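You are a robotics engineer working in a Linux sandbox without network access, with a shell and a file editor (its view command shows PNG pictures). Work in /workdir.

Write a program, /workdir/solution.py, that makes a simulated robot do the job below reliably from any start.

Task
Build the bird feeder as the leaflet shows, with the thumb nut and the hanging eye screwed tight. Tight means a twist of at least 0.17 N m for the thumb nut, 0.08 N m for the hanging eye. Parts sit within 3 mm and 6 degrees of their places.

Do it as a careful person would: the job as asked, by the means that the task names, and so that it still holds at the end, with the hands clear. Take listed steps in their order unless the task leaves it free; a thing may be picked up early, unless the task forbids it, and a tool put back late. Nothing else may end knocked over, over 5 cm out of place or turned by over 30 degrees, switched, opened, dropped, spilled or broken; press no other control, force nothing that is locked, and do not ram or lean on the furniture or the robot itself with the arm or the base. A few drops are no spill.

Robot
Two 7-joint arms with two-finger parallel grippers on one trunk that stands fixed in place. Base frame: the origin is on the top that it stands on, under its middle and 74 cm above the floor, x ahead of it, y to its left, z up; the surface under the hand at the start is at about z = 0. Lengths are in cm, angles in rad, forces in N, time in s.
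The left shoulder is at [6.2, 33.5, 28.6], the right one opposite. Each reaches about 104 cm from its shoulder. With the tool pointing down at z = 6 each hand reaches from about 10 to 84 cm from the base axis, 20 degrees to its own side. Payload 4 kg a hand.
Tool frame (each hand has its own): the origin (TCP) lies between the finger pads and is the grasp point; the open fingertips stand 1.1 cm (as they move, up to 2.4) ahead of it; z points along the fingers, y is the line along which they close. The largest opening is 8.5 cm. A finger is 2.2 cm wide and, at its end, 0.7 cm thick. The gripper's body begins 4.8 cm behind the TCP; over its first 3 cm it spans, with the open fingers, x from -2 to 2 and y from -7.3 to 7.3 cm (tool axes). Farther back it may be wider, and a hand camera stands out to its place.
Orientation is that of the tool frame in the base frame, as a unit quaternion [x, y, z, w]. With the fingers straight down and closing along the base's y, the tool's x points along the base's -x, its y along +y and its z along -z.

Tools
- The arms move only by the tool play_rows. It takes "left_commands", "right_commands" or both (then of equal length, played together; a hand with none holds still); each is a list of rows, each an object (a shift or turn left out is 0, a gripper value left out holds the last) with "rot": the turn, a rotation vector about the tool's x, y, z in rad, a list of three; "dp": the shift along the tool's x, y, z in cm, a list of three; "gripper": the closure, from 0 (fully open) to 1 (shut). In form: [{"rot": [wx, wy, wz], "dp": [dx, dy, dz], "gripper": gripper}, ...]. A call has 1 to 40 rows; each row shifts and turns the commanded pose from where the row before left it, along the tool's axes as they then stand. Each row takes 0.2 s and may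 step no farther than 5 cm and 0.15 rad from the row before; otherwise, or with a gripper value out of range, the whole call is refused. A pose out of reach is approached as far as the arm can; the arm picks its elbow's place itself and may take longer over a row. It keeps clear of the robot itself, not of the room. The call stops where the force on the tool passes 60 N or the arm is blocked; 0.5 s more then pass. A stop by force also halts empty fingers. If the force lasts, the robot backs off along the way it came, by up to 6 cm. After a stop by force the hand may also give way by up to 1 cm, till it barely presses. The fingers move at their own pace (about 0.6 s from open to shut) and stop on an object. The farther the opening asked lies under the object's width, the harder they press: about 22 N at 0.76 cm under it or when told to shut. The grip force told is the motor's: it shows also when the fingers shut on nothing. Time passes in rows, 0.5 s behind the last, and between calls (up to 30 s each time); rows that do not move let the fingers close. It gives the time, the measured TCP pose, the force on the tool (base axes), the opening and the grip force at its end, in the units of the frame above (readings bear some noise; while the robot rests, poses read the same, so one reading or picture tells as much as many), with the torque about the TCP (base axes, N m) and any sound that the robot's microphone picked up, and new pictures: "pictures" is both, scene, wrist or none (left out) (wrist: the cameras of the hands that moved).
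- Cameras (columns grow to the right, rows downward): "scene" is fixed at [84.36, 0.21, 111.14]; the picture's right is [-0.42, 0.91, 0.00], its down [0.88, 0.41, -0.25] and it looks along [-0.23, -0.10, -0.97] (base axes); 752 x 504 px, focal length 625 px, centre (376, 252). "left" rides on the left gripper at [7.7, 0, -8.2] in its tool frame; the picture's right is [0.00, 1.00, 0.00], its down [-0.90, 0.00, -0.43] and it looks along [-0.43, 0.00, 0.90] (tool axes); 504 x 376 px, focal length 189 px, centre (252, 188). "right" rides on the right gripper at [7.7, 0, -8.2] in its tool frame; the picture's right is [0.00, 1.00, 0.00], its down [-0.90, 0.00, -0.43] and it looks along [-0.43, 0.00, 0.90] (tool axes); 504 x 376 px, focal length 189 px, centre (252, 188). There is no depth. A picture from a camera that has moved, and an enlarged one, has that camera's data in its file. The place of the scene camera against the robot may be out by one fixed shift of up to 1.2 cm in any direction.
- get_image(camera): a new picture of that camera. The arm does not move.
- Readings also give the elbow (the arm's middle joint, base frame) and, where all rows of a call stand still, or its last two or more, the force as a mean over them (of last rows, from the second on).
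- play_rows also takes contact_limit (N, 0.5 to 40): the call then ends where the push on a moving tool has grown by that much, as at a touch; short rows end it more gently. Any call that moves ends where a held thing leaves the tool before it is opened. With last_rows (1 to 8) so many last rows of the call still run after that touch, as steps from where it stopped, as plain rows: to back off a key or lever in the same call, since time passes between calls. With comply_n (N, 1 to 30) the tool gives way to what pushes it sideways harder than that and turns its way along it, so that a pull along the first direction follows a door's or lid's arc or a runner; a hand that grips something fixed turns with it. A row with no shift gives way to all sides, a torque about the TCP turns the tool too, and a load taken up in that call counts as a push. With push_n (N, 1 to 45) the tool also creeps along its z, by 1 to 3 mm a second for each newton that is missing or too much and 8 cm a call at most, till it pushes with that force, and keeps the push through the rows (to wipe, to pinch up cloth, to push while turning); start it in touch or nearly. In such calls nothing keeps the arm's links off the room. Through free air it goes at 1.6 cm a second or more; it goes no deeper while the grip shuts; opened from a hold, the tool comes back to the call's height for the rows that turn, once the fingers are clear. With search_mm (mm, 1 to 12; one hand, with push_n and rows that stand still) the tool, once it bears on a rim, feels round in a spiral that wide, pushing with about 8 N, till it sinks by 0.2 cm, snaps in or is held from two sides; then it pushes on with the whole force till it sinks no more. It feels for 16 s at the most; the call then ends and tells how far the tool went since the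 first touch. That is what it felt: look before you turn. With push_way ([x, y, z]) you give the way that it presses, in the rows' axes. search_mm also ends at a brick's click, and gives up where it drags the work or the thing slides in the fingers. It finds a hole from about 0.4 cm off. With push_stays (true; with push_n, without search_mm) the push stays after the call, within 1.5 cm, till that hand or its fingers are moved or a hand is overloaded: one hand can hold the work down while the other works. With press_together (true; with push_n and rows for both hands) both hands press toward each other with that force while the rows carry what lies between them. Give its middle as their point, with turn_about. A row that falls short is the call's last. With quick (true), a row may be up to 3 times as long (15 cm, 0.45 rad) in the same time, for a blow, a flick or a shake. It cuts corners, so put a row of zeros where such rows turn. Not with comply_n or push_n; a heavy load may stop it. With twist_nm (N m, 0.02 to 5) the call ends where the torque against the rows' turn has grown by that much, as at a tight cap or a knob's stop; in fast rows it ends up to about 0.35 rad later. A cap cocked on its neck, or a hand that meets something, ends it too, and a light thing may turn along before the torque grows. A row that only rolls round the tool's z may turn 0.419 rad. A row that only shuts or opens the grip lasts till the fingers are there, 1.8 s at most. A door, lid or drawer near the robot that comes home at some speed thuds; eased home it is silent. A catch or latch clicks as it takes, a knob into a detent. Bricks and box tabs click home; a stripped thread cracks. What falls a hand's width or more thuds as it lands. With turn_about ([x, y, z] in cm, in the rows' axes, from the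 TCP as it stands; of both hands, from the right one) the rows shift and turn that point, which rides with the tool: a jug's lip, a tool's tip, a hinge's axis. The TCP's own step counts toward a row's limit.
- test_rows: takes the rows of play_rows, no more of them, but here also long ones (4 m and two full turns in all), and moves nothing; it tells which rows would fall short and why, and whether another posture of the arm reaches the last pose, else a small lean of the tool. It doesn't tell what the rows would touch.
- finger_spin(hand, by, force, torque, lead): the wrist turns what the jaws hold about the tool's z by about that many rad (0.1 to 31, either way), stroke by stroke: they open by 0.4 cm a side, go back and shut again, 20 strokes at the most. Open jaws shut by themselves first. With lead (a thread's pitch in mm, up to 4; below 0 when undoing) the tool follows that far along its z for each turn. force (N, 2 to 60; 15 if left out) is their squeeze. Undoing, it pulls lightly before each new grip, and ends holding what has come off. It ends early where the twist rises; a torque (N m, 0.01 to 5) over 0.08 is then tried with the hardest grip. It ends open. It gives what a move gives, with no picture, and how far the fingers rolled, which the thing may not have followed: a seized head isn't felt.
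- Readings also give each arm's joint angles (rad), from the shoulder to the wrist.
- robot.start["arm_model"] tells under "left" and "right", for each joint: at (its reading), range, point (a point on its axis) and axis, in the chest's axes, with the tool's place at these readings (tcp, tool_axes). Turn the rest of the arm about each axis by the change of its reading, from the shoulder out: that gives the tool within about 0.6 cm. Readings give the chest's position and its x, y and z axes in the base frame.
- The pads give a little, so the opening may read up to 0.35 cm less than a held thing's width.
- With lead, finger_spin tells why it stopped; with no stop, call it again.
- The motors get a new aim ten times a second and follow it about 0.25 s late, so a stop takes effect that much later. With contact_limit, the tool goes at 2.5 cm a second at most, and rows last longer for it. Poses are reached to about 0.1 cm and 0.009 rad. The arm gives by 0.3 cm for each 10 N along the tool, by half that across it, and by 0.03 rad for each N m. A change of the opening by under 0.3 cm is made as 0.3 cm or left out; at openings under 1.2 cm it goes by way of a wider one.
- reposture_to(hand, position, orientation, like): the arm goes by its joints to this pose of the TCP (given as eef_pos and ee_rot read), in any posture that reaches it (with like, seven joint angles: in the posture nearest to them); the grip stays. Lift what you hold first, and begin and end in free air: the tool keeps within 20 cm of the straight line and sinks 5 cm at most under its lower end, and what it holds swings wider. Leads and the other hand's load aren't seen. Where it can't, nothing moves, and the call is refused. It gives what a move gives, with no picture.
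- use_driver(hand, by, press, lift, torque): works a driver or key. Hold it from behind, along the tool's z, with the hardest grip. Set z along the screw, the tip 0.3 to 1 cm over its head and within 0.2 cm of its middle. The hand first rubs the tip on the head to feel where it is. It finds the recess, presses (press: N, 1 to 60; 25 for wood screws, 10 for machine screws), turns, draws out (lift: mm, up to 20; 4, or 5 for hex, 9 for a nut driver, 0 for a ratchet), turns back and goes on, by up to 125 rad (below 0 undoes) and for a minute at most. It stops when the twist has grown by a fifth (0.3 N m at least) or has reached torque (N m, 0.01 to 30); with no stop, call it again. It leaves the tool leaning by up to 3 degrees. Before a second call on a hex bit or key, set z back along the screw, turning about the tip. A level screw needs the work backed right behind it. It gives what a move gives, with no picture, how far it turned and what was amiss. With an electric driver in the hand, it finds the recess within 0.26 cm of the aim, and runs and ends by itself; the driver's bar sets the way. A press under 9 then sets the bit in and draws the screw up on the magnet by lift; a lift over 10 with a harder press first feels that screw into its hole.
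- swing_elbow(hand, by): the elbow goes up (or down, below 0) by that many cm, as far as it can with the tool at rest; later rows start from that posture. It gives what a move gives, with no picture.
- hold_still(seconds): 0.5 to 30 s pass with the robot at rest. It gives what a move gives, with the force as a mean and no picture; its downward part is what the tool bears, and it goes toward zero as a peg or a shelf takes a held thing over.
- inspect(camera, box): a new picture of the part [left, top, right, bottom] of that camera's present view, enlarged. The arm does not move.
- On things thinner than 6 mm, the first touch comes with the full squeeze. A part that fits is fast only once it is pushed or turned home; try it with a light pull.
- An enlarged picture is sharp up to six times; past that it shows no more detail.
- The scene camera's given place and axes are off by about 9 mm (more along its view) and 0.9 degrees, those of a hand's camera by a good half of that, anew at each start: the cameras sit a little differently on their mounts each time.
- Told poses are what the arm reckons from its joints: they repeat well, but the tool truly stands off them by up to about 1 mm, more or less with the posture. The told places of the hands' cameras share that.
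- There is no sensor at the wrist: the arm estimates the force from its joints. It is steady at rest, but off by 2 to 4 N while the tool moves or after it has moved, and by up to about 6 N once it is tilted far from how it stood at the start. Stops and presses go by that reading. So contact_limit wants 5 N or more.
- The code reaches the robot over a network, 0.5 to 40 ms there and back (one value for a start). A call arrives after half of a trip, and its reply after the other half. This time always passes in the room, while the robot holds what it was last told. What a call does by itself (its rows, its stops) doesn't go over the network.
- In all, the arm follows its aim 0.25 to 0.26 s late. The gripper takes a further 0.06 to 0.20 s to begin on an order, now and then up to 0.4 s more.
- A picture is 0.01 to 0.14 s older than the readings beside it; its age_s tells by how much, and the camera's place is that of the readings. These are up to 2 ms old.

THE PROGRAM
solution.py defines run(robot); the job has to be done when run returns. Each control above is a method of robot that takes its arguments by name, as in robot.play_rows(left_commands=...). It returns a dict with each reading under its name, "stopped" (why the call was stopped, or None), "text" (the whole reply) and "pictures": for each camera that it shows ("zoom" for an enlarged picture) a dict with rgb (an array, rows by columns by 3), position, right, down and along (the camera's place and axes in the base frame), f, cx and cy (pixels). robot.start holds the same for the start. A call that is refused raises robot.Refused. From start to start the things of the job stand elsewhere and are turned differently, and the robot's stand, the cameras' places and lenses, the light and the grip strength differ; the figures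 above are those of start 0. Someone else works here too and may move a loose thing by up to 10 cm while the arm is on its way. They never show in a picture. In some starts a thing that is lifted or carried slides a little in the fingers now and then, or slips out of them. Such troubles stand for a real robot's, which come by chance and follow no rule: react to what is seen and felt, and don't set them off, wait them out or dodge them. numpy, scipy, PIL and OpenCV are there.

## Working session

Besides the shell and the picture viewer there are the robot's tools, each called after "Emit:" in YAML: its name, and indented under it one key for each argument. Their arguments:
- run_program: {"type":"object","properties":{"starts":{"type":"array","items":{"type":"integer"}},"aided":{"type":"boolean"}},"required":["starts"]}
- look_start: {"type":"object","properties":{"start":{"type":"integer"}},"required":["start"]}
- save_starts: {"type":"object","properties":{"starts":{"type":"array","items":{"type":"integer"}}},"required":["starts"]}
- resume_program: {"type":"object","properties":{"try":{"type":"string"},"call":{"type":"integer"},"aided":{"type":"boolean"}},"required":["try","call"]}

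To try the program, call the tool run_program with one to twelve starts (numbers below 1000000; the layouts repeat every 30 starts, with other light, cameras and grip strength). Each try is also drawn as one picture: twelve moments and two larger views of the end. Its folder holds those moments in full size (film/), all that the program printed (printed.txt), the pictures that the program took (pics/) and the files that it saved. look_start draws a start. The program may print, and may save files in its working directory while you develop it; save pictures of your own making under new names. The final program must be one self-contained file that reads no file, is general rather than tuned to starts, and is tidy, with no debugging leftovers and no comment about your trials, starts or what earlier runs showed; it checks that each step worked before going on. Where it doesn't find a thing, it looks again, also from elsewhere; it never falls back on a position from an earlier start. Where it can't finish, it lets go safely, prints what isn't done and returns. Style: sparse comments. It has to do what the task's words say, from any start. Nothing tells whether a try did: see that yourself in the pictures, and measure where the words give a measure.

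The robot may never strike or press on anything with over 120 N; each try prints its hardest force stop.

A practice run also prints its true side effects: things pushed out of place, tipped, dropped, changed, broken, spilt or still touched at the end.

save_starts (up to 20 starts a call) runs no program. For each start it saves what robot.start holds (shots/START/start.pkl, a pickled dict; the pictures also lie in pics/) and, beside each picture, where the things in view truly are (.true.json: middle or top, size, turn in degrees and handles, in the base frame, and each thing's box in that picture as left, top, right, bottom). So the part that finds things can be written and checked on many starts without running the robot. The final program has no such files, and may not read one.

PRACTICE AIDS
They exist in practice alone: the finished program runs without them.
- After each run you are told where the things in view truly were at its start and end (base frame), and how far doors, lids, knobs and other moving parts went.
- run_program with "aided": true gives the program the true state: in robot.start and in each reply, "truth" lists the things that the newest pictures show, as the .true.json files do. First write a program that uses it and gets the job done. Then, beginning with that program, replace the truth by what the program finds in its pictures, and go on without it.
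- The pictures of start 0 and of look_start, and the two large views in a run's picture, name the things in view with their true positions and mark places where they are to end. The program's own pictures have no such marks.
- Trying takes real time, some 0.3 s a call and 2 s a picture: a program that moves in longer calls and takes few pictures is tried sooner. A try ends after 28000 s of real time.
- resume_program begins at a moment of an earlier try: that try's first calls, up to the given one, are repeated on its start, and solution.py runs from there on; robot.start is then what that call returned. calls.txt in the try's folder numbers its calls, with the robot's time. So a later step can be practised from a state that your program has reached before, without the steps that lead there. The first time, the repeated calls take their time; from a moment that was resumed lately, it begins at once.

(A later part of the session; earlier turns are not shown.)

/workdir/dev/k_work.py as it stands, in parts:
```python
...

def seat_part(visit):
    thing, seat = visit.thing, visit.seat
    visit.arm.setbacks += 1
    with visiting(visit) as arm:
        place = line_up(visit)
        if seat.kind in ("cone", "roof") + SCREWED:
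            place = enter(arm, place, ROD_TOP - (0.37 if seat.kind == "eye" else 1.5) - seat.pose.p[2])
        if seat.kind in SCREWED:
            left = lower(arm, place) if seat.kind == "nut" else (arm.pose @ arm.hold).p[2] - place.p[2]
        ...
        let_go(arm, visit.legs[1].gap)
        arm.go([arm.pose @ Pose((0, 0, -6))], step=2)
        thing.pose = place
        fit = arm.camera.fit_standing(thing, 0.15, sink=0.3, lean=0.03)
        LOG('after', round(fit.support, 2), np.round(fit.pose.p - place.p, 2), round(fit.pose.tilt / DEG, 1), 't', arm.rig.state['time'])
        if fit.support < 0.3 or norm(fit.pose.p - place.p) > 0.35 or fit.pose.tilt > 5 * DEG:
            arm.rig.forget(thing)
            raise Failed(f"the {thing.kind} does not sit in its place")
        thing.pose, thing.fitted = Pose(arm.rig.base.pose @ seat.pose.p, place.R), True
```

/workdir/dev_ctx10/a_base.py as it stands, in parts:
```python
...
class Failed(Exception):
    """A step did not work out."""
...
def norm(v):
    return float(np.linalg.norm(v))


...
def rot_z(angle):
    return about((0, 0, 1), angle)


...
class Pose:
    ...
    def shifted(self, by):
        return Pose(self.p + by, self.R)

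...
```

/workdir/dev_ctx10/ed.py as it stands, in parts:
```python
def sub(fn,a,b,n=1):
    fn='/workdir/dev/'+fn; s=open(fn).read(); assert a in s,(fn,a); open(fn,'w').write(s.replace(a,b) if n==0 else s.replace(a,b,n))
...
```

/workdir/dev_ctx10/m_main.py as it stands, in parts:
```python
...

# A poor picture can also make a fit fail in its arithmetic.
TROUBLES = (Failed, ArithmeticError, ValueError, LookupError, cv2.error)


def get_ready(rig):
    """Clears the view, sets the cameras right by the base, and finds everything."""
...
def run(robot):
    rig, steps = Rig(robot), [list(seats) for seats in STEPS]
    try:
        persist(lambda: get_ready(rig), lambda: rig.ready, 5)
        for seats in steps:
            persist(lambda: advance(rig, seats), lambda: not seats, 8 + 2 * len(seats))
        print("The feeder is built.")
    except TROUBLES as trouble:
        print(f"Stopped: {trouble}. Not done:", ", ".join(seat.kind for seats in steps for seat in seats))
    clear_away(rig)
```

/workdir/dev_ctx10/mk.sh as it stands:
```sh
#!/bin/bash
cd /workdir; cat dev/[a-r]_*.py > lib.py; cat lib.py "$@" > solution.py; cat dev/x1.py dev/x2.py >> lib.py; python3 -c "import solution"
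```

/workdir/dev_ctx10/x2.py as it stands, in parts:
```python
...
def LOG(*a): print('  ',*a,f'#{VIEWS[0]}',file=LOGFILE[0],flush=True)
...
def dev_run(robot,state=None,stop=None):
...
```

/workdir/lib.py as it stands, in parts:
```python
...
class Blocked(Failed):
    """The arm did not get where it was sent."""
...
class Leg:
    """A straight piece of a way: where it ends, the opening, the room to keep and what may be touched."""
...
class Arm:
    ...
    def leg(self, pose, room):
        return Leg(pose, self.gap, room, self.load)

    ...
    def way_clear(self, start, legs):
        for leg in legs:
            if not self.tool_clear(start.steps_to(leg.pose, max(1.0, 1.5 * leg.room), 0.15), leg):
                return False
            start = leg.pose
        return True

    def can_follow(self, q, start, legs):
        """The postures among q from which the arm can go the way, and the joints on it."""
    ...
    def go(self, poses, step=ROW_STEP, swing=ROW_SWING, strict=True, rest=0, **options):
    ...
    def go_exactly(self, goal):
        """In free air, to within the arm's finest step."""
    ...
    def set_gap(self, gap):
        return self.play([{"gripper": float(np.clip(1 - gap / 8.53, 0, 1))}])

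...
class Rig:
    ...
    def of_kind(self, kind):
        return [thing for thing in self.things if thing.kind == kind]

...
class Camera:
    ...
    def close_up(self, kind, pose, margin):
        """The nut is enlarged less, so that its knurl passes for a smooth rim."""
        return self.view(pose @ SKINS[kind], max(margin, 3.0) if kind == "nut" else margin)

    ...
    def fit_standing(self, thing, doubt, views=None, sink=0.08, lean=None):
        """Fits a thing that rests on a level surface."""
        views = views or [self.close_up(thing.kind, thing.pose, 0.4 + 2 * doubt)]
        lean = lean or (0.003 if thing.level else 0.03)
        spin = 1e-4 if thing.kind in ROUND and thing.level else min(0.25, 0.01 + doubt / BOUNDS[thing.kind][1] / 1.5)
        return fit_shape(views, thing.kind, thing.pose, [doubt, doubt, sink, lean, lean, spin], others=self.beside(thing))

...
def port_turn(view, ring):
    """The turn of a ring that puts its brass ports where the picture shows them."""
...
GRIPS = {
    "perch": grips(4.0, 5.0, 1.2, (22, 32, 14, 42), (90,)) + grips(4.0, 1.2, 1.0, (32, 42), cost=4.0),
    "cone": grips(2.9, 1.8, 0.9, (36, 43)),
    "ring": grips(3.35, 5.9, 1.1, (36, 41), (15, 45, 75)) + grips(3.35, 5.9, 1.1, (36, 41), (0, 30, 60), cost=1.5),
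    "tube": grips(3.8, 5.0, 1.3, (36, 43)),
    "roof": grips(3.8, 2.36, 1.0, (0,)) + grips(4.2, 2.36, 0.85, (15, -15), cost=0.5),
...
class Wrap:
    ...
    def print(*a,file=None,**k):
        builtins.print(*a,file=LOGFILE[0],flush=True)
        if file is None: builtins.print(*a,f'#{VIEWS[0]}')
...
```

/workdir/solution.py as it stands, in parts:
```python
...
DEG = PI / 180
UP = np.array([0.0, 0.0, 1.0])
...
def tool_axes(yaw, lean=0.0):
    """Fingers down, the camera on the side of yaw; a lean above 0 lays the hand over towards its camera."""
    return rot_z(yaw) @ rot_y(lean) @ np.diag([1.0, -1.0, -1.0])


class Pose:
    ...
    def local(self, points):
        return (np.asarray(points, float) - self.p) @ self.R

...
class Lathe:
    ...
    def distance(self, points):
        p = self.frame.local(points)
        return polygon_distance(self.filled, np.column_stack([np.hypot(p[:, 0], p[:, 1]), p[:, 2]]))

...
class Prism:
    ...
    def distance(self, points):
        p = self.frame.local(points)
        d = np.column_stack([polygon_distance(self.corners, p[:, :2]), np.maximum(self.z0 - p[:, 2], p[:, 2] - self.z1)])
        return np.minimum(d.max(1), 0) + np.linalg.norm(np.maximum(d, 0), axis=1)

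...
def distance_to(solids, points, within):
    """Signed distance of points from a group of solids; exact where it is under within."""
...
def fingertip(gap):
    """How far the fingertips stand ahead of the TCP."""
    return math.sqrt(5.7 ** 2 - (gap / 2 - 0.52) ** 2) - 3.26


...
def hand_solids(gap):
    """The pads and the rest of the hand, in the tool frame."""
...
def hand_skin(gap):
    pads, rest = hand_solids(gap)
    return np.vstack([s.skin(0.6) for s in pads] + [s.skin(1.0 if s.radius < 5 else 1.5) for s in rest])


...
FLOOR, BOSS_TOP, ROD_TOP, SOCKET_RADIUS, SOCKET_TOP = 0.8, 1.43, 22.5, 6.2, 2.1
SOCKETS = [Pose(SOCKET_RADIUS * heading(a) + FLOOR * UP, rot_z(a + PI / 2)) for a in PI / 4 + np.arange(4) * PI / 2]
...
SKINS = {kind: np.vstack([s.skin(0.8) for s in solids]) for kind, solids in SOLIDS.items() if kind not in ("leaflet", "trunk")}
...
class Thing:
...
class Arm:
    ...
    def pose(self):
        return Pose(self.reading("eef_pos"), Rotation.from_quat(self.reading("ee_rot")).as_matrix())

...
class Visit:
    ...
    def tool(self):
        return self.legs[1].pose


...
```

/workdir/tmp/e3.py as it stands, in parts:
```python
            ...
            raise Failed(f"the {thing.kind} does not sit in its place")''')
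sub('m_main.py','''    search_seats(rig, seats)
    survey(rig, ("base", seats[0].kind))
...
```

```bash
cd /workdir && cp tmp/final_050.py solution.py; ls runs | cut -c1-3 | uniq -c | tail -28 | tr -s ' \n' ' '; echo; f=$(ls runs/04[0-2]*/log.txt | head -1); echo $f; grep -n -i "ring" $f | cut -c1-220 | tail -22; ls $(dirname $f) | head; ls $(dirname $f)/pics | tail -4; cat dev/t_all.py; sed -n '/^def search_seats/,/^def measure_hold/p' solution.py
```

```text
 4 026 1 027 1 028 1 029 1 030 6 031 4 032 5 033 6 034 8 035 8 036 8 037 10 038 10 039 10 040 10 041 8 042 10 043 10 044 10 045 2 046 1 047 10 048 1 049 10 050 1 051 1 052 1 053 
runs/040_start359/log.txt
19:   spots ring [(0.69, -12.0, 13.0)] #22
20:   confirm scene ring 0.81 0.88 [-11.5  13.1   0. ] 0 True #23
21:   spots ring [] #23
40:   spots ring [] #30
48:   spots ring [] #46
51:   spots ring [] #46
52:   spots ring [] #47
55:   spots ring [] #47
56:   spots ring [(0.78, 6.0, 17.0)] #48
57:   confirm left ring 0.83 0.79 [ 6.4 17.2  0. ] 0 True #49
506:Stopped: the work makes no headway. Not done: perch, cone, ring, tube, ring, tube, roof, nut, eye
calls.txt
film
film.png
log.txt
pics
printed.txt
solution.py
state_097.pkl
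state_1019.pkl
state_1044.pkl
998_right.json
998_right.png
999_scene.json
999_scene.png
def run(robot): dev_run(robot)
def search_seats(rig, seats):
    """A part that was lost over its place may have dropped in there; if it sits right, it is left there."""
    kind = seats[0].kind
    for seat in list(seats):
        place = rig.base.pose @ seat.pose
        if kind in rig.missing() and kind in rig.lost and norm((rig.lost[kind].p - place.p)[:2]) < 4:
            turns = [Pose(0.4 * UP * (kind in SCREWED), rot_z(k * PI / 6)) for k in range(6 if kind == "eye" else 1)]
            examine(rig, kind, place @ BOUNDS[kind][0], 4.0, [place @ turned for turned in turns])
        for thing in rig.loose() if kind not in SCREWED + ("ring",) else ():
            if thing.kind == kind and seat in seats and norm(thing.pose.p - place.p) < 0.3 and thing.pose.tilt < 4 * DEG:
                thing.pose, thing.doubt, thing.fitted = place, 0.0, True
                seats.remove(seat)


def check_surroundings(visit):
    """Looks whether anything has been moved while the arm was on its way."""
    arm, rig = visit.arm, visit.arm.rig
    near = [thing for thing in rig.loose() if thing.distance(visit.tool.p[None], 30)[0] < 25 and thing is not visit.thing]
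    for camera in (arm.camera, rig.scene) if near else ():
        camera.review(camera.view(), near)
        if any(thing not in rig.things for thing in near):
            raise Moved("something has been moved")


# ---------------------------------------------------------------- handling

@contextlib.contextmanager
def visiting(visit):
    """Goes to the top of a visit; after trouble below, comes straight back up."""
    arm, arrived = visit.arm, False
    use(arm)
    try:
        arm.travel(visit.legs)
        arrived = True
        yield arm
    except Failed as trouble:
        if isinstance(trouble, Blocked):
            arm.barred.append(visit.tool)
        rise = visit.legs[0].pose.p[2] - arm.pose.p[2]
        if arrived and rise > 0.5:
            with contextlib.suppress(Failed):
                arm.go([arm.pose.shifted(rise * UP)], step=1.0)
        raise


def measure_hold(arm):
```

```bash
cd /workdir && cat > tmp/cl.py <<'E'
import sys; sys.path.insert(0,'/workdir')
from solution import *
base=[Thing('base',Pose())]+[Thing('perch',s) for s in SOCKETS]
def room(z,h,depth,lean,yaw,gap):
    R=tool_axes(yaw*DEG,lean*DEG); tool=Pose((z+h)*UP-(fingertip(5.9)-depth)*R[:,2],R)
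    P=tool@hand_skin(gap); tube=Thing('tube',Pose((z+2.5)*UP))
    d2=distance_to(hand_solids(gap)[1],tool.local(tube.pose@SKINS['tube']),3).min()
    return round(min(t.distance(P,3).min() for t in base),2),round(float(d2),2)
for lean in (36,43):
  for h,depth in ((3.35,1.1),(3.35,.8),(3.8,1.1)):
    print(lean,h,depth,'upper',room(8.1,h,depth,lean,0,5.9),room(8.1,h,depth,lean,0,6.9),'lower',[room(FLOOR,h,depth,lean,y,6.9)[0] for y in range(0,50,5)])
E
python3 tmp/cl.py | sed 's/np.float64//g'; sed -n 368,398p solution.py; sed -n '/^def symmetries/,/^def rest_of/p' solution.py; sed -n '/    def move/,/    def refute/p' solution.py | head -60; sed -n '/^def best_visit/,/^def on_rod/p;/^def good_visits/,/^def best_visit/p' solution.py; sed -n '/    def travel/,/    def rows/p' solution.py
```

```text
36 3.35 1.1 upper ((0.88), 0.37) ((0.88), 0.69) lower [(0.47), (0.46), (0.47), (0.47), (0.47), (0.47), (0.46), (0.47), (0.52), (0.75)]
36 3.35 0.8 upper ((1.16), 0.48) ((1.16), 0.99) lower [(0.7), (0.68), (0.66), (0.62), (0.55), (0.51), (0.52), (0.56), (0.64), (0.75)]
36 3.8 1.1 upper ((1.14), 0.5) ((1.14), 1.02) lower [(0.77), (0.77), (0.77), (0.75), (0.67), (0.62), (0.61), (0.64), (0.69), (0.75)]
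43 3.35 1.1 upper ((2.15), 0.63) ((2.15), 0.81) lower [(0.09), (0.1), (0.12), (0.13), (0.12), (0.11), (0.09), (0.1), (0.3), (0.77)]
43 3.35 0.8 upper ((2.38), 0.72) ((2.38), 1.11) lower [(0.31), (0.28), (0.26), (0.27), (0.29), (0.33), (0.31), (0.31), (0.58), (0.75)]
43 3.8 1.1 upper ((2.24), 0.66) ((2.24), 1.14) lower [(0.54), (0.54), (0.52), (0.52), (0.54), (0.55), (0.54), (0.54), (0.64), (0.75)]
def hand_solids(gap):
    """The pads and the rest of the hand, in the tool frame."""
    h, t = gap / 2, fingertip(gap)
    pads, rest = [], []
    for frame in (Pose(), Pose(R=rot_z(PI))):
        link = frame @ ALONG_X
        pads.append(box(-1.1, 1.1, h, h + 0.7, t - 3.75, t, frame))
        rest += [box(-0.8, 0.8, h + 0.7, h + 1.4, t - 3.8, t - 0.45, frame),
                 Prism([(h + 0.1, t - 3.8), (h + 0.1, t - 5), (5.6, -9.4), (7.1, -9.4), (7.1, -7), (h + 3.7, t - 4.3),
                        (h + 1.4, t - 3.8)], -1.4, 1.4, link),
                 Prism([(0.5, -9), (2, -9), (h + 1.2, t - 5), (h + 0.1, t - 4.6)], -2, 2, link)]
    rest += [Prism([(-1.6, -5.1), (-4.4, -8.6), (-4.2, -10.3), (4.2, -10.3), (4.4, -8.6), (1.6, -5.1)], -1.6, 1.6, ALONG_X),
             cylinder(3.9, -22, -10.1),
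             box(-5.8, -3.2, -1.8, 1.8, -13.2, -9.0),
             box(-1.3, 1.3, -1.3, 1.3, -2.7, -0.1, Pose((7.7, 0, -8.2), rot_y(-25.5 * DEG))),
             box(3.5, 7.8, -0.7, 0.7, -13.6, -10.2),
             box(3.5, 8.6, -4.6, 4.6, -18, -14)]
    return pads, rest


@functools.cache
def hand_skin(gap):
    pads, rest = hand_solids(gap)
    return np.vstack([s.skin(0.6) for s in pads] + [s.skin(1.0 if s.radius < 5 else 1.5) for s in rest])


# ---------------------------------------------------------------- the things

FLOOR, BOSS_TOP, ROD_TOP, SOCKET_RADIUS, SOCKET_TOP = 0.8, 1.43, 22.5, 6.2, 2.1
SOCKETS = [Pose(SOCKET_RADIUS * heading(a) + FLOOR * UP, rot_z(a + PI / 2)) for a in PI / 4 + np.arange(4) * PI / 2]

def symmetries(kind):
    """The turns of an upright thing that leave it the same."""
    count = 2 if kind in ("perch", "eye") else 4 if kind == "ring" else 24
    return [Pose(R=rot_z(2 * PI * k / count)) for k in range(count)]


def rest_of(thing):
    def move(self, thing, pose, doubt=0.0):
        """What is fitted goes with the base."""
        for rider in self.things if thing.kind == "base" else ():
            if rider.fitted:
                rider.pose = pose @ thing.pose.inverse() @ rider.pose
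        thing.pose, thing.doubt = pose, doubt

    def forget(self, thing):
        self.lost[thing.kind] = thing.pose
        if thing.kind == "base":
            self.riders = [other for other in self.things if other.fitted]
        self.things = [other for other in self.things if other is not thing and other not in self.riders]

    def refute(self, thing):
def good_visits(visits, enough):
    """The first few visits that can be made, the likeliest first."""
    for visit in sorted((v for v in visits if v.cost < math.inf), key=lambda v: v.cost):
        arm, legs = visit.arm, visit.legs
        if not visit.seat and arm.times_barred(visit.tool):
            continue
        if enough and arm.tool_clear([visit.tool], legs[1]) and len(arm.chain.postures(visit.tool)[0]):
            costs = arm.postures_for(legs)[1]
            if len(costs) and arm.way_clear(legs[0].pose, legs):
                visit.cost += costs.min() + (0 if arm.tool_clear([visit.tool], replace(legs[1], room=1.0)) else 0.6)
                enough -= 1
                yield visit


def best_visit(visits, enough):
def best_visit(visits, enough):
    return min(good_visits(visits, enough), key=lambda visit: visit.cost, default=None)


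def on_rod(rig, thing):
    def travel(self, legs):
        """Goes to the first leg's end, in a posture from which the other legs can be gone.
        A load is kept low and over the table where the arm allows."""
        self.back_off()
        start, goal = self.pose, legs[0].pose
        postures, costs = self.postures_for(legs)
        if not len(postures):
            raise Blocked("no posture reaches the place")
        if norm(goal.p - start.p) < 15 and self.try_way([self.leg(goal, min(legs[0].room, 0.8))], legs):
            return
        for height in sorted({max(h, min(start.p[2], goal.p[2])) for h in (13, 22, 31, HIGH)}):
            if any(self.try_way(way, legs, costs.min() + 0.6) for way in self.crossings(start, goal, height)):
                return
        for ceiling, leeway in [(22, 2.0), (31, 4.0)] * bool(self.held) + [(HIGH, math.inf)] * 3:
            (raised,), _ = self.lift(self.pose, self.q, ceiling)
            if self.pose.apart(raised) > 1 and self.accepts([Leg(raised)]):
                self.go([raised], strict=False)
            tops, ends = self.lift(goal, postures, ceiling)
            order = np.argsort(costs + np.abs(ends - self.q) @ LEVERS / 300)[:3]
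            if all(self.hop(q) for q in self.route(ends[order], leeway)) and min(map(self.pose.apart, tops)) < 3:
                if self.try_way([self.leg(goal, 0.3)], legs):
                    return
                costs[np.abs(ends - self.q).sum(1).argmin()] += 10
        raise Blocked("no free way to the place")

    def rows(self, poses, step=ROW_STEP, swing=ROW_SWING):
```

```bash
cd /workdir && cp -r dev dev_ctx11 && cat dev/ed.py | head -20 && grep -n "LOG(" dev/k_work.py | tail -8 | cut -c1-200 && grep -n "^def \|^class " dev/x1.py dev/x2.py && sed -n '/^def dev_run/,$p' dev/x2.py | head -50; sed -n '/    def back_off/,/^$/p' solution.py
```

```text
def sub(fn,a,b,n=1):
    fn='/workdir/dev/'+fn; s=open(fn).read(); assert a in s,(fn,a); open(fn,'w').write(s.replace(a,b) if n==0 else s.replace(a,b,n))
def between(fn,a,b,new):
    fn='/workdir/dev/'+fn; s=open(fn).read(); i=s.index(a); j=s.index(b,i) if b else len(s); open(fn,'w').write(s[:i]+new+s[j:])
245:    LOG('lower', np.round((arm.pose @ arm.hold).p - place.p, 2), np.round(arm.reading('force'), 1))
287:    LOG('base', round(fit.support, 2), np.round(fit.pose.p - roof.pose.p if roof else fit.pose @ mouth - base.pose @ mouth, 3))
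296:        LOG('rod', round(rod.support, 2), np.round(rod.pose @ mouth - pose @ mouth, 3))
349:            LOG('stroke', stroke, free, round(angle, 2), np.round(arm.pose.p - top.p, 2), arm.gap, forces(arm))
356:                LOG('on', arm.gap, forces(arm))
371:        LOG('spin', ' | '.join(line for line in reply['text'].splitlines() if not line.startswith(('left', 'right', 'chest'))))
394:    LOG('after', round(fit.support, 2), np.round(fit.pose.p - place.p, 2), round(fit.pose.tilt / DEG, 1), 't', arm.rig.state['time'])
434:        LOG('after', round(fit.support, 2), np.round(fit.pose.p - place.p, 2), round(fit.pose.tilt / DEG, 1), 't', arm.rig.state['time'])
dev/x1.py:3:def from_truth(T):
dev/x1.py:11:def overlay(view,things,others=(),gamma=.7,col=(0,0,255)):
dev/x1.py:18:def fingers(gap):
dev/x1.py:20:def load_view(fn,which='zoom',err=None):
dev/x1.py:22:def truth_of(s):
dev/x1.py:25:def show(p): return f"{np.round(p.p,3)} yaw {p.yaw/DEG:.2f} tilt {np.round(p.R[:2,2]/DEG,2)}"
dev/x2.py:4:def forces(a): return f"F{np.round(a.reading('force'),1)} M{np.round(a.reading('moment'),2)}"
dev/x2.py:7:def LOG(*a): print('  ',*a,f'#{VIEWS[0]}',file=LOGFILE[0],flush=True)
dev/x2.py:8:def record_views(cls):
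dev/x2.py:16:def recorded(fn):
dev/x2.py:21:def save_state(rig,name,extra=None):
dev/x2.py:27:def load_state(rig,d):
dev/x2.py:35:class Wrap:
dev/x2.py:52:def dev_run(robot,state=None,stop=None):
def dev_run(robot,state=None,stop=None):
    global Rig, advance, print, STEPS
    import builtins, traceback
    LOGFILE[0]=open('log.txt','w'); record_views(HandCamera); record_views(SceneCamera)
    def print(*a,file=None,**k):
        builtins.print(*a,file=LOGFILE[0],flush=True)
        if file is None: builtins.print(*a,f'#{VIEWS[0]}')
    d=state and pickle.load(open(state,'rb')); RealRig,real_advance=Rig,advance
    if d: STEPS=[[STEPS[d['extra'][0]][k] for k in d['extra'][1]]]+STEPS[d['extra'][0]+1:]; skipped=d['extra'][0]
    def Rig(w):
        rig=RealRig(w); rig.first=dict(w.start)
        if d: rig.state.update(robot.start); rig.state.update(robot.hold_still(seconds=.5)); load_state(rig,d)
        return rig
    def advance(rig,seats):
        n=[k for k,s in enumerate(ALL_STEPS) if seats[0] in s][0]
        save_state(rig,f'{CALLS[0]:03d}',(n,[ALL_STEPS[n].index(s) for s in seats])); LOG('-- call',CALLS[0],'t',rig.state['time'])
        if stop is not None: stop(rig,n)
        real_advance(rig,seats)
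    try: main_run(Wrap(robot,d['start'] if d else robot.start))
    except SystemExit: pass
    except Exception: print(traceback.format_exc()[-1500:])
ALL_STEPS=list(STEPS); main_run=run
    def back_off(self):
        """Rises till the hand and its load are free of everything."""
        for _ in range(12):
            if self.pose.p[2] > HIGH or self.tool_clear([self.pose], replace(self.leg(None, 0.4), table=1.0)):
                break
            self.go([self.pose.shifted(2.5 * UP)], step=1.0, contact_limit=12)
```

```bash
cd /workdir && python3 - <<'E'
import sys; sys.path.insert(0,'dev')
from ed import *
sub('k_work.py','def seat_part(visit):','''def true_up(arm, ring):
    """Looks at the ports of a seated ring, and turns it back if it has been twisted off its place."""
    width, R = GRIPS["ring"][0].width, arm.aim.R

    def legs(*places):
        pinch = Pose(ring.pose.p + 3.8 * UP - (fingertip(width) - 1.1) * R[:, 2], R)
        way = [Leg((pinch.turned(angle * UP, ring.pose.p) @ Pose((0, 0, -back))).shifted(rise * UP), width + 1.0, 0.2, spare=(ring,))
               for angle, back, rise in places]
        if not (arm.way_clear(arm.pose, way) and arm.can_follow(arm.q, arm.pose, way)[0][0]):
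            raise Blocked("the hand cannot get at the ring")
        return [leg.pose for leg in way]

    for last in (False, False, False, True):
        arm.go(legs((0, 6, 5)), step=2)
        ring.pose = Pose(ring.pose.p, arm.rig.base.pose.R)
        view = arm.camera.close_up("ring", ring.pose, 0.8)
        fit = arm.camera.fit_standing(ring, 0.12, [view], 0.2)
        twist = port_turn(view, Thing("ring", fit.pose)).yaw
        LOG('twist', round(fit.support, 2), fit.count, np.round(fit.pose.p - ring.pose.p, 2), round(twist / DEG, 1), true_twist(arm.rig))
        if abs(twist) < (5 if last else 3) * DEG:
            return
        if last or fit.support < 0.45:
            raise Failed(f"a ring looks turned by {abs(twist) / DEG:.0f} degrees")
        ring.pose = Pose(fit.pose.p, ring.pose.R)
        behind, around, turned, away = legs((0, 6, 0), (0, 0, 0), (-twist, 0, 0), (-twist, 6, 0))
        arm.set_gap(width + 1.0)
        try:
            arm.go([behind, around], step=2)
            arm.go_exactly(around)
            arm.set_gap(0)
            arm.go([turned], swing=0.02, rest=2)
        finally:
            arm.set_gap(width + 0.2)
            arm.set_gap(width + 1.0)
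        arm.go([away], step=2)


def seat_part(visit):''')
sub('k_work.py','''        thing.pose, thing.fitted = Pose(arm.rig.base.pose @ seat.pose.p, place.R), True
''','''        thing.pose, thing.fitted = Pose(arm.rig.base.pose @ seat.pose.p, place.R), True
    if seat.kind in ("ring", "tube"):
        ring = max((ring for ring in arm.rig.of_kind("ring") if ring.fitted), key=lambda ring: ring.pose.p[2])
        try:
            true_up(arm, ring)
            arm.rig.flaws.pop(ring, None)
        except TROUBLES as trouble:
            arm.rig.flaws[ring] = f"Not done: truing a ring's ports ({trouble})."
''')
sub('m_main.py','''# A poor picture can also make a fit fail in its arithmetic.
TROUBLES = (Failed, ArithmeticError, ValueError, LookupError, cv2.error)


''','')
sub('m_main.py','print("The feeder is built.")','print("The feeder is built.", *rig.flaws.values())')
E
sed -n 1,30p dev/a_base.py; grep -n "self.ground, self.riders" dev/*.py; head -5 dev/m_main.py; sed -n 1,10p dev/x1.py; sed -n 21,51p dev/x2.py
```

```text
"""Builds the bird feeder of the leaflet. Lengths are in cm, angles in rad unless named otherwise."""
import contextlib
import functools
import itertools
import math
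from dataclasses import dataclass, field, replace

import cv2
import numpy as np
from scipy.optimize import least_squares
from scipy.spatial.transform import Rotation

PI = math.pi
DEG = PI / 180
UP = np.array([0.0, 0.0, 1.0])
HANDS = ("left", "right")


class Failed(Exception):
    """A step did not work out."""


class Stuck(Failed):
    """Trying the same again is unlikely to help."""


def vec(*values):
    return np.array(values, float)


dev/e_move.py:389:        self.ground, self.riders, self.refuted, self.sidings, self.lost, self.hidden = [], [], [], [], {}, set()
# ---------------------------------------------------------------- the job

def get_ready(rig):
    """Clears the view, sets the cameras right by the base, and finds everything."""
    for arm in rig.arms.values():
import pickle, time, json
NAMES={'feeder base':'base','perch':'perch','seed cone':'cone','port ring':'ring','seed tube':'tube','feeder roof':'roof','thumb nut':'nut','hanging eye':'eye','leaflet':'leaflet','perch holder':'holder'}
def from_truth(T):
    out=[]
    for t in T:
        k=NAMES[t['name']]; R=rot_z(t['yaw']*DEG)
        if t['tilt']: R=R@rot_x(t['tilt']*DEG)
        out.append(Thing(k,Pose(np.array(t['centre'])-R@vec(0,0,t['size'][2]/2),R)))
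        if not t['tilt']: out[-1].pose.p[2]=t['foot_top_z'][0]
    return out
def save_state(rig,name,extra=None):
    cam=lambda c:dict(err=(c.error.p,c.error.R),cal=c.calibrated,white=c.white)
    d=dict(things=[(t.kind,t.pose.p,t.pose.R,t.doubt,t.fitted) for t in rig.things],
      arms={n:dict(cam(a.camera),held=rig.things.index(a.held) if a.held else None,hold=(a.hold.p,a.hold.R) if a.held else None,aim=(a.aim.p,a.aim.R),grip=(a.grip.tool.p,a.grip.tool.R,a.grip.width,a.grip.cost,a.grip.final) if a.held else None) for n,a in rig.arms.items()},
      scene=cam(rig.scene),start=rig.first,ground=rig.ground,active=rig.active and rig.active.name,extra=extra,lost={k:(p.p,p.R) for k,p in rig.lost.items()},state={k:v for k,v in rig.state.items() if k!='pictures'})
    pickle.dump(d,open(f'state_{name}.pkl','wb'))
def load_state(rig,d):
    rig.things=[Thing(k,Pose(p,R),do,f) for k,p,R,do,f in d['things']]
    def cam(c,e): c.error=Pose(*e['err']); c.calibrated=e['cal']; c.white=e['white']; c.wide.frame=c.wide.told@c.error
    cam(rig.scene,d['scene'])
    for n,a in rig.arms.items():
        e=d['arms'][n]; cam(a.camera,e); a.aim=Pose(*e['aim'])
        if e['held'] is not None: a.held=rig.things[e['held']]; a.hold=Pose(*e['hold']); g=e['grip']; a.grip=Grip(Pose(*g[:2]),*g[2:])
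    rig.ready=True; rig.ground=d['ground']; rig.active=rig.arms.get(d['active']); rig.lost={k:Pose(*p) for k,p in d['lost'].items()}
class Wrap:
    def __init__(s,robot,start): s.r=robot; s.start=start
    def __getattr__(s,k):
        f=getattr(s.r,k)
        if k=='Refused': return f
        def g(**a):
            try: r=f(**a)
            except s.r.Refused as e: LOG('REFUSED',k,str(e)[:200],np.round(a.get('like',0),2)); raise
            CALLS[0]+=1
            if time.time()-T0>5400: builtins.print('TOO LONG'); raise SystemExit
            if k=='test_rows' and 'fall short' in r['text']: LOG('TEST',r['text'][:400])
            if k=='reposture_to': pass
            if r.get('stopped') and 'changed by as much as was asked' not in r['stopped']: LOG('stopped:',r['stopped'][:200])
            for line in r['text'].splitlines():
                if 'sound' in line.lower() or 'heard' in line.lower(): LOG(line[:150])
            return r
        return g
```

```bash
cd /workdir && python3 - <<'E'
import sys; sys.path.insert(0,'dev')
from ed import *
sub('a_base.py','''def vec(*values):''','''# A poor picture can also make a fit fail in its arithmetic.
TROUBLES = (Failed, ArithmeticError, ValueError, LookupError, cv2.error)


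def vec(*values):''')
sub('e_move.py','''        self.ground, self.riders, self.refuted, self.sidings, self.lost, self.hidden = [], [], [], [], {}, set()
''','''        self.ground, self.riders, self.refuted, self.sidings = [], [], [], []
        self.lost, self.flaws, self.hidden = {}, {}, set()
''')
sub('x2.py','class Wrap:','''def true_twist(rig):
    T=rig.state.get('truth') or []; T=T['things'] if isinstance(T,dict) else T
    b=[t for t in T if t['name']=='feeder base']
    return b and {t['centre'][2]:(t['yaw']-b[0]['yaw']+45)%90-45 for t in T if t['name']=='port ring' and norm(vec(*t['centre'][:2])-b[0]['centre'][:2])<2}
class Wrap:''')
E
grep -B1 "^class Thing" dev/*.py
cat > dev/t_tw.py <<'E'
def run(robot):
    global true_up
    real=true_up; n=[0]
    def true_up(arm,ring):
        global port_turn
        pt=port_turn; off=(7,-6,-9,5)[n[0]%4]*DEG; n[0]+=1
        port_turn=lambda v,r:Pose(R=rot_z(pt(v,r).yaw-off))
        try: LOG('twist on purpose',round(off/DEG)); real(arm,ring)
        finally: port_turn=pt
        LOG('twist back'); real(arm,ring)
    def stop(rig,n):
        if n>=7: raise SystemExit
    dev_run(robot,None,stop)
E
bash dev/mk.sh dev/x1.py dev/x2.py dev/t_tw.py
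```

```text
dev/d_parts.py-@dataclass(eq=False)
dev/d_parts.py:class Thing:
```

Emit:
run_program:
  starts: [540,547,544,542]
  aided: true

```text
start 540: the program ran to its end; ended at 575 s after 509 calls; force stops 0; side effects: none; picture: runs/054_start540/film.png
truly, at the start (base frame, cm): feeder base middle [47.5, -17.2, 11.3], turned -43.0 degrees; perch middle [85.2, -30.1, 2.3], turned -78.0 degrees; perch middle [68.1, 5.2, 2.3], turned -7.0 degrees; perch middle [67.9, -30.4, 2.3], turned 50.0 degrees; perch middle [73.5, -0.9, 2.3], turned 155.0 degrees; seed cone middle [35.8, 0.7, 1.4], turned 155.0 degrees; port ring middle [66.7, -5.0, 1.6], turned -46.0 degrees; seed tube middle [33.3, 25.3, 2.8], turned 78.0 degrees; port ring middle [14.7, 11.9, 1.6], turned -95.0 degrees; seed tube middle [54.8, 14.9, 2.8], turned 122.0 degrees; feeder roof middle [80.5, -39.8, 2.3], turned -142.0 degrees; thumb nut middle [47.5, 9.7, 0.8], turned -28.0 degrees; hanging eye middle [57.3, -36.9, 0.8], turned -123.0 degrees; leaflet middle [38.5, -49.9, 13.3], turned 129.0 degrees; perch holder middle [64.3, -20.5, 1.1], turned 135.0 degrees
truly, at the end (base frame, cm): feeder base middle [47.4, -17.2, 11.3], turned -43.0 degrees; perch middle [47.7, -23.4, 3.1], turned 2.0 degrees; perch middle [47.3, -11.0, 3.1], turned 4.0 degrees; perch middle [41.3, -17.5, 3.1], turned 92.0 degrees; perch middle [53.7, -17.0, 3.1], turned -88.0 degrees; seed cone middle [47.4, -17.3, 2.9], turned 128.0 degrees; port ring middle [47.4, -17.2, 9.7], turned -43.0 degrees; port ring middle [47.4, -17.2, 2.4], turned -134.0 degrees; seed tube middle [47.4, -17.2, 6.0], turned 124.0 degrees; feeder roof middle [47.4, -17.2, 17.6], turned -170.0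 degrees; thumb nut middle [47.5, 9.7, 0.8], turned -28.0 degrees; hanging eye middle [57.3, -36.9, 0.8], turned -123.0 degrees; perch holder middle [64.3, -20.5, 1.1], turned 135.0 degrees; leaflet middle [38.5, -49.9, 13.3], turned 129.0 degrees
Setback: the roof slipped out of the fingers. #190
Setback: the roof slipped out of the fingers. #197

start 547: the program ran to its end; ended at 605 s after 550 calls; force stops 0; side effects: none; picture: runs/054_start547/film.png
truly, at the start (base frame, cm): feeder base middle [45.0, -9.9, 11.3], turned 59.0 degrees; perch middle [70.4, -29.6, 2.3], turned 70.0 degrees; perch middle [63.6, -0.2, 2.3], turned -57.0 degrees; perch middle [62.9, -28.6, 0.5], turned 18.0 degrees; perch middle [79.7, -25.0, 2.3], turned 148.0 degrees; seed cone middle [62.1, -6.5, 1.4], turned 165.0 degrees; port ring middle [55.7, 5.7, 1.6], turned 127.0 degrees; seed tube middle [23.0, 3.4, 2.8], turned 166.0 degrees; port ring middle [42.1, 16.5, 1.6], turned 41.0 degrees; seed tube middle [33.5, 25.4, 2.8], turned 10.0 degrees; feeder roof middle [62.8, -37.9, 2.3], turned -26.0 degrees; thumb nut middle [28.0, -4.8, 0.8], turned -105.0 degrees; hanging eye middle [75.6, -12.3, 0.8], turned -163.0 degrees; perch holder middle [54.6, -25.5, 1.1], turned 118.0 degrees; leaflet middle [43.8, -50.3, 13.3], turned 145.0 degrees
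truly, at the end (base frame, cm): feeder base middle [45.0, -9.9, 11.3], turned 59.0 degrees; perch middle [43.5, -3.9, 3.1], turned 14.0 degrees; perch middle [39.0, -11.5, 3.1], turned -76.0 degrees; perch middle [51.0, -8.4, 3.1], turned -76.0 degrees; perch middle [46.5, -15.9, 3.1], turned -166.0 degrees; seed cone middle [45.0, -9.9, 2.9], turned -170.0 degrees; port ring middle [44.9, -10.0, 2.4], turned -121.0 degrees; port ring middle [45.0, -10.0, 9.7], turned 60.0 degrees; seed tube middle [45.0, -10.0, 6.0], turned -8.0 degrees; feeder roof middle [45.0, -10.0, 17.6], turned -28.0 degrees; thumb nut middle [28.0, -4.8, 0.8], turned -105.0 degrees; hanging eye middle [75.6, -12.3, 0.8], turned -163.0 degrees; perch holder middle [54.6, -25.5, 1.1], turned 118.0 degrees; leaflet middle [43.8, -50.3, 13.3], turned 145.0 degrees

start 544: the program ran to its end; ended at 600 s after 501 calls; force stops 0; side effects: none; picture: runs/054_start544/film.png
truly, at the start (base frame, cm): feeder base middle [47.0, 20.5, 11.3], turned 0.0 degrees; perch middle [60.5, 8.8, 2.3], turned 15.0 degrees; perch middle [70.8, -5.2, 2.3], turned -151.0 degrees; perch middle [69.2, 0.4, 2.3], turned -132.0 degrees; perch middle [69.9, 10.9, 2.3], turned -33.0 degrees; seed cone middle [49.5, 33.9, 1.4], turned 41.0 degrees; port ring middle [64.3, 30.3, 1.6], turned 156.0 degrees; seed tube middle [25.8, 46.0, 2.8], turned 110.0 degrees; port ring middle [64.9, 43.8, 1.6], turned -40.0 degrees; seed tube middle [26.3, 32.6, 2.8], turned 143.0 degrees; feeder roof middle [55.1, -17.9, 2.3], turned 13.0 degrees; thumb nut middle [65.0, 21.7, 0.8], turned 154.0 degrees; hanging eye middle [69.5, -13.5, 0.8], turned 90.0 degrees; leaflet middle [21.6, -0.2,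 13.3], turned 97.0 degrees; perch holder middle [51.0, 0.0, 1.1], turned 90.0 degrees
truly, at the end (base frame, cm): feeder base middle [47.0, 20.5, 11.3], turned 0.0 degrees; perch middle [42.6, 24.8, 3.1], turned 45.0 degrees; perch middle [51.3, 24.9, 3.1], turned 135.0 degrees; perch middle [51.4, 16.1, 3.1], turned 47.0 degrees; perch middle [42.6, 16.1, 3.1], turned -44.0 degrees; seed cone middle [46.9, 20.5, 2.9], turned 42.0 degrees; port ring middle [47.0, 20.4, 2.4], turned -179.0 degrees; port ring middle [47.1, 20.4, 9.7], turned -89.0 degrees; seed tube middle [47.1, 20.4, 6.0], turned -139.0 degrees; feeder roof middle [47.1, 20.4, 17.6], turned 8.0 degrees; thumb nut middle [65.0, 21.7, 0.8], turned 154.0 degrees; hanging eye middle [69.5, -13.5, 0.8], turned 90.0 degrees; perch holder middle [51.0, 0.0, 1.1], turned 90.0 degrees; leaflet middle [21.6, -0.2, 13.3], turned 97.0 degrees

start 542: the program ran to its end; ended at 576 s after 517 calls; force stops 0; side effects: none; picture: runs/054_start542/film.png
truly, at the start (base frame, cm): feeder base middle [52.8, 0.0, 11.3], turned -67.0 degrees; perch middle [41.6, -16.1, 2.3], turned 158.0 degrees; perch middle [52.5, -23.4, 2.3], turned 119.0 degrees; perch middle [45.5, -22.7, 2.3], turned -43.0 degrees; perch middle [80.4, -31.7, 2.3], turned 26.0 degrees; seed cone middle [27.1, -1.0, 1.4], turned 58.0 degrees; port ring middle [45.3, 13.9, 1.6], turned -49.0 degrees; seed tube middle [37.7, 21.0, 2.8], turned -168.0 degrees; port ring middle [23.2, 20.2, 1.6], turned 113.0 degrees; seed tube middle [28.3, 8.3, 2.8], turned 144.0 degrees; feeder roof middle [90.0, -24.9, 2.3], turned -143.0 degrees; thumb nut middle [48.0, 20.3, 0.8], turned 46.0 degrees; hanging eye middle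 [71.2, -4.2, 0.8], turned 45.0 degrees; leaflet middle [39.4, -47.3, 13.3], turned 116.0 degrees; perch holder middle [64.3, -20.5, 1.1], turned 135.0 degrees
truly, at the end (base frame, cm): feeder base middle [52.8, 0.0, 11.3], turned -67.0 degrees; perch middle [58.5, -2.4, 3.1], turned 68.0 degrees; perch middle [50.5, -5.8, 3.1], turned -22.0 degrees; perch middle [55.2, 5.8, 3.1], turned -22.0 degrees; perch middle [47.1, 2.4, 3.1], turned 68.0 degrees; seed cone middle [52.8, -0.1, 2.9], turned 108.0 degrees; port ring middle [52.9, 0.1, 9.7], turned -67.0 degrees; seed tube middle [52.8, 0.1, 6.0], turned 154.0 degrees; port ring middle [52.8, 0.0, 2.4], turned -68.0 degrees; seed tube middle [52.9, 0.0, 13.3], turned 153.0 degrees; feeder roof middle [52.9, 0.0, 17.6], turned -134.0 degrees; thumb nut middle [48.0, 20.3, 0.8], turned 46.0 degrees; hanging eye middle [71.2, -4.2, 0.8], turned 45.0 degrees; perch holder middle [64.3, -20.5, 1.1], turned 135.0 degrees
```

```bash
cd /workdir && for r in runs/054_*; do echo $r; grep -h "twist\|Not done" $r/log.txt | sed 's/^ *twist//; s/  */ /g' | tr '\n' '|' | sed 's/| on purpose/\n on purpose/g'; echo; done
```

```text
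runs/054_start540
 on purpose 7 #130| 0.75 453 [ 0.02 0. -0.03] -6.4 {2.4: 1.0} #131| 0.73 505 [-0.02 -0.04 -0.03] 1.2 {2.4: 7.0} #132| back #132| 0.7 506 [-0.01 -0.02 -0.01] 7.9 {2.4: 7.0} #133| 0.73 506 [-0.07 0.01 -0.03] -0.9 {2.4: -1.0} #134
 on purpose -6 #147| 0.47 468 [-0.03 -0.05 -0.01] 5.2 {2.4: -1.0} #148| 0.48 441 [-0.02 0. -0.01] 0.3 {2.4: -6.0} #149| back #149| 0.47 438 [-0.05 -0.02 -0.03] -5.6 {2.4: -6.0} #150| 0.47 441 [-0.02 0.05 0.01] -0.2 {2.4: -1.0} #151
 on purpose -9 #166| 0.72 590 [-0.01 0.04 -0.06] 9.5 {9.7: 0.0, 2.4: -1.0} #167| 0.72 594 [-0.03 -0.02 -0.02] 0.2 {9.7: -9.0, 2.4: -1.0} #168| back #168| 0.72 592 [-0.03 -0.03 0.01] -8.7 {9.7: -9.0, 2.4: -1.0} #169| 0.74 589 [0.02 0.01 0.01] -0.5 {9.7: 0.0, 2.4: -1.0} #170
 on purpose 5 #183| 0.41 592 [-0.02 -0.02 -0.02] -5.5 {9.7: 0.0, 2.4: -1.0} #184|
runs/054_start542
 on purpose 7 #129| 0.83 461 [-0.03 0.03 -0.06] -7.2 {2.4: 0.0} #130| 0.81 504 [-0.03 -0.02 0.02] 1.2 {2.4: 7.0} #131| back #131| 0.81 504 [-0.05 -0. 0.03] 8.0 {2.4: 7.0} #132| 0.81 505 [ 0.05 -0.04 -0.01] -0.6 {2.4: -1.0} #133
 on purpose -6 #146| 0.48 466 [ 0.06 -0.04 -0.01] 4.4 {2.4: -1.0} #147| 0.47 466 [0.01 0.05 0.02] 1.7 {2.4: -5.0} #148| back #148| 0.47 467 [0.02 0.03 0.01] -4.2 {2.4: -5.0} #149| 0.48 467 [-0. 0.01 -0.01] -1.0 {2.4: -1.0} #150
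 on purpose -9 #167| 0.76 597 [ 0.08 0.07 -0.05] 9.2 {9.7: 0.0, 2.4: -1.0} #168| 0.77 596 [-0.01 0.05 0.01] 0.5 {9.7: -9.0, 2.4: -1.0} #169| back #169| 0.78 597 [ 0. 0.05 -0. ] -8.5 {9.7: -9.0, 2.4: -1.0} #170| 0.76 599 [-0.02 -0.03 -0.01] -0.1 {9.7: 0.0, 2.4: -1.0} #171
 on purpose 5 #184| 0.39 595 [-0.05 -0.02 0.04] -5.1 {9.7: 0.0, 2.4: -1.0} #185|
runs/054_start544
 on purpose 7 #129| 0.74 447 [-0.04 -0.03 -0.08] -6.2 {2.4: 0.0} #130| 0.73 450 [0.02 0. 0. ] -0.1 {2.4: 6.0} #131| back #131| 0.71 494 [0.03 0.01 0. ] 6.8 {2.4: 6.0} #132| 0.73 445 [ 0.03 -0.02 -0.02] -1.2 {2.4: -1.0} #133
 on purpose -6 #147| 0.47 432 [0.01 0.02 0.02] 4.5 {2.4: -1.0} #148| 0.48 432 [-0.03 0.02 -0. ] -1.0 {2.4: -6.0} #149| back #149| 0.51 431 [-0.01 0.01 -0.01] -6.8 {2.4: -6.0} #150| 0.5 430 [ 0.07 -0.02 0. ] 1.6 {2.4: 1.0} #151
 on purpose -9 #168| 0.7 587 [-0.02 -0.06 -0.08] 9.7 {2.4: 1.0, 9.7: 0.0} #169| 0.72 589 [ 0.07 -0.04 -0.01] 0.0 {2.4: 1.0, 9.7: -9.0} #170| back #170| 0.72 588 [ 0.1 -0.03 -0.01] -8.9 {2.4: 1.0, 9.7: -9.0} #171| 0.71 588 [ 0.05 0.02 -0. ] 1.0 {2.4: 1.0, 9.7: 1.0} #172
 on purpose 5 #183| 0.4 583 [ 0.04 0.03 -0.02] -4.1 {2.4: 1.0, 9.7: 1.0} #184|
runs/054_start547
 on purpose 7 #147| 0.77 451 [ 0.01 0.04 -0.09] -8.9 {2.4: -1.0} #148| 0.76 452 [0.03 0.02 0.03] 0.0 {2.4: 8.0} #149| back #149| 0.76 452 [-0. 0.03 0. ] 6.9 {2.4: 8.0} #150| 0.75 483 [0.02 0.07 0.04] 0.6 {2.4: 1.0} #151
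 on purpose -6 #165| 0.47 433 [-0.03 0. 0.01] 7.6 {2.4: 1.0} #166| 0.49 426 [-0.11 -0.09 -0.1 ] -0.6 {2.4: -7.0} #167| back #167| 0.49 431 [-0.1 -0.04 -0.04] -6.9 {2.4: -7.0} #168| 0.48 433 [ 0.05 -0.02 0.05] 0.8 {2.4: 0.0} #169
 on purpose -9 #187| 0.69 588 [ 0.06 -0.12 -0.16] 8.4 {2.4: 0.0, 9.7: 0.0} #188| 0.69 584 [-0. -0.07 0.04] 0.1 {2.4: 0.0, 9.7: -9.0} #189| back #189| 0.68 579 [-0.05 0. 0.04] -8.9 {2.4: 0.0, 9.7: -9.0} #190| 0.69 589 [0.04 0.03 0.01] 1.2 {2.4: 0.0, 9.7: 1.0} #191
 on purpose 5 #205| 0.41 590 [-0.02 0.12 -0.04] -4.0 {2.4: 0.0, 9.7: 1.0} #206|
```

```bash
cd /workdir && python3 - <<'E'
import sys; sys.path.insert(0,'dev')
from ed import *
sub('k_work.py','if last or fit.support < 0.45:','if last or fit.support < 0.28:')
E
sed -i 's/dev_run(robot,None,stop)/dev_run(robot)/' dev/t_tw.py; bash dev/mk.sh dev/x1.py dev/x2.py dev/t_tw.py
```

```text
(no output)
```

Emit:
run_program:
  starts: [537,549]
  aided: true

```text
start 537: the program ran to its end; ended at 1141 s after 858 calls; force stops 0; side effects: none; picture: runs/055_start537/film.png
truly, at the start (base frame, cm): feeder base middle [45.1, -11.6, 11.3], turned -141.0 degrees; perch middle [71.2, -23.8, 2.3], turned 177.0 degrees; perch middle [74.7, -29.6, 2.3], turned 79.0 degrees; perch middle [57.3, 7.4, 2.3], turned -6.0 degrees; perch middle [75.2, -16.7, 2.3], turned -115.0 degrees; seed cone middle [30.9, -21.2, 1.4], turned -142.0 degrees; port ring middle [43.2, 7.7, 1.6], turned 141.0 degrees; seed tube middle [47.0, 22.5, 2.8], turned 166.0 degrees; port ring middle [51.4, 13.4, 1.6], turned -131.0 degrees; seed tube middle [22.5, -1.4, 2.8], turned -82.0 degrees; feeder roof middle [68.8, -41.1, 2.3], turned 157.0 degrees; thumb nut middle [64.4, -6.5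, 0.8], turned 13.0 degrees; hanging eye middle [52.8, -23.3, 0.8], turned 64.0 degrees; perch holder middle [64.3, -20.5, 1.1], turned 135.0 degrees; leaflet middle [46.4, -51.3, 13.3], turned 147.0 degrees
truly, at the end (base frame, cm): feeder base middle [45.2, -11.6, 11.3], turned -141.0 degrees; perch middle [44.4, -17.8, 3.1], turned 174.0 degrees; perch middle [51.3, -12.3, 3.1], turned -96.0 degrees; perch middle [45.8, -5.4, 3.1], turned -7.0 degrees; perch middle [39.0, -10.9, 3.1], turned -96.0 degrees; seed cone middle [45.2, -11.6, 2.9], turned -118.0 degrees; port ring middle [45.2, -11.5, 9.7], turned 127.0 degrees; seed tube middle [45.1, -11.6, 6.0], turned -179.0 degrees; port ring middle [45.1, -11.6, 2.4], turned -141.0 degrees; seed tube middle [45.2, -11.6, 13.3], turned -75.0 degrees; feeder roof middle [45.2, -11.6, 17.7], turned 149.0 degrees; thumb nut middle [45.2, -11.6, 20.7], turned -17.0 degrees; hanging eye middle [45.2, -11.6, 23.8], turned -111.0 degrees; leaflet middle [46.4, -51.3, 13.3], turned 147.0 degrees
Setback: the eye slipped out of the fingers. #237
Setback: the eye slipped out of the fingers. #286
The feeder is built. #306

start 549: the program ran to its end; ended at 532 s after 360 calls; force stops 0; side effects: none; picture: runs/055_start549/film.png
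truly, at the start (base frame, cm): feeder base middle [32.1, 7.2, 11.3], turned 137.0 degrees; perch middle [50.0, -17.6, 2.3], turned 21.0 degrees; perch middle [62.4, 8.5, 2.3], turned -50.0 degrees; perch middle [45.8, 11.7, 2.3], turned -58.0 degrees; perch middle [41.8, -6.2, 2.3], turned -84.0 degrees; seed cone middle [16.5, 32.7, 1.4], turned 65.0 degrees; port ring middle [34.3, 28.3, 1.6], turned -101.0 degrees; seed tube middle [26.7, 39.5, 2.8], turned -38.0 degrees; port ring middle [26.0, 23.8, 1.6], turned -137.0 degrees; seed tube middle [16.7, 13.0, 2.8], turned -151.0 degrees; feeder roof middle [62.2, -26.0, 2.3], turned 28.0 degrees; thumb nut middle [8.5, 23.7, 0.8], turned -94.0 degrees; hanging eye middle [61.7, -7.1, 0.8], turned -46.0 degrees; leaflet middle [26.8, -26.3, 13.3], turned 133.0 degrees; perch holder middle [50.2, -6.4, 1.1], turned 135.0 degrees
truly, at the end (base frame, cm): feeder base middle [32.1, 7.2, 11.3], turned 137.0 degrees; perch middle [49.0, -12.1, 1.5], turned 25.0 degrees; perch middle [25.8, 7.0, 3.1], turned -87.0 degrees; perch middle [38.3, 7.4, 3.1], turned -88.0 degrees; perch middle [32.3, 1.0, 3.1], turned -178.0 degrees; seed cone middle [16.5, 32.7, 1.4], turned 65.0 degrees; port ring middle [34.3, 28.3, 1.6], turned -101.0 degrees; seed tube middle [26.7, 39.5, 2.8], turned -38.0 degrees; port ring middle [26.0, 23.8, 1.6], turned -137.0 degrees; seed tube middle [16.7, 13.0, 2.8], turned -151.0 degrees; feeder roof middle [62.2, -26.0, 2.3], turned 28.0 degrees; thumb nut middle [8.5, 23.7, 0.8], turned -94.0 degrees; hanging eye middle [61.7, -7.1, 0.8], turned -46.0 degrees
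Setback: the perch slipped out of the fingers. #51
Setback: the perch slipped out of the fingers. #62
Setback: no way to take the perch is free. #130
Setback: no way to take the perch is free. #146
Setback: no way to take the perch is free. #162
Setback: no way to take the perch is free. #180
Stopped: no way to take the perch is free. Not done: perch, cone, ring, tube, ring, tube, roof, nut, eye #180
```

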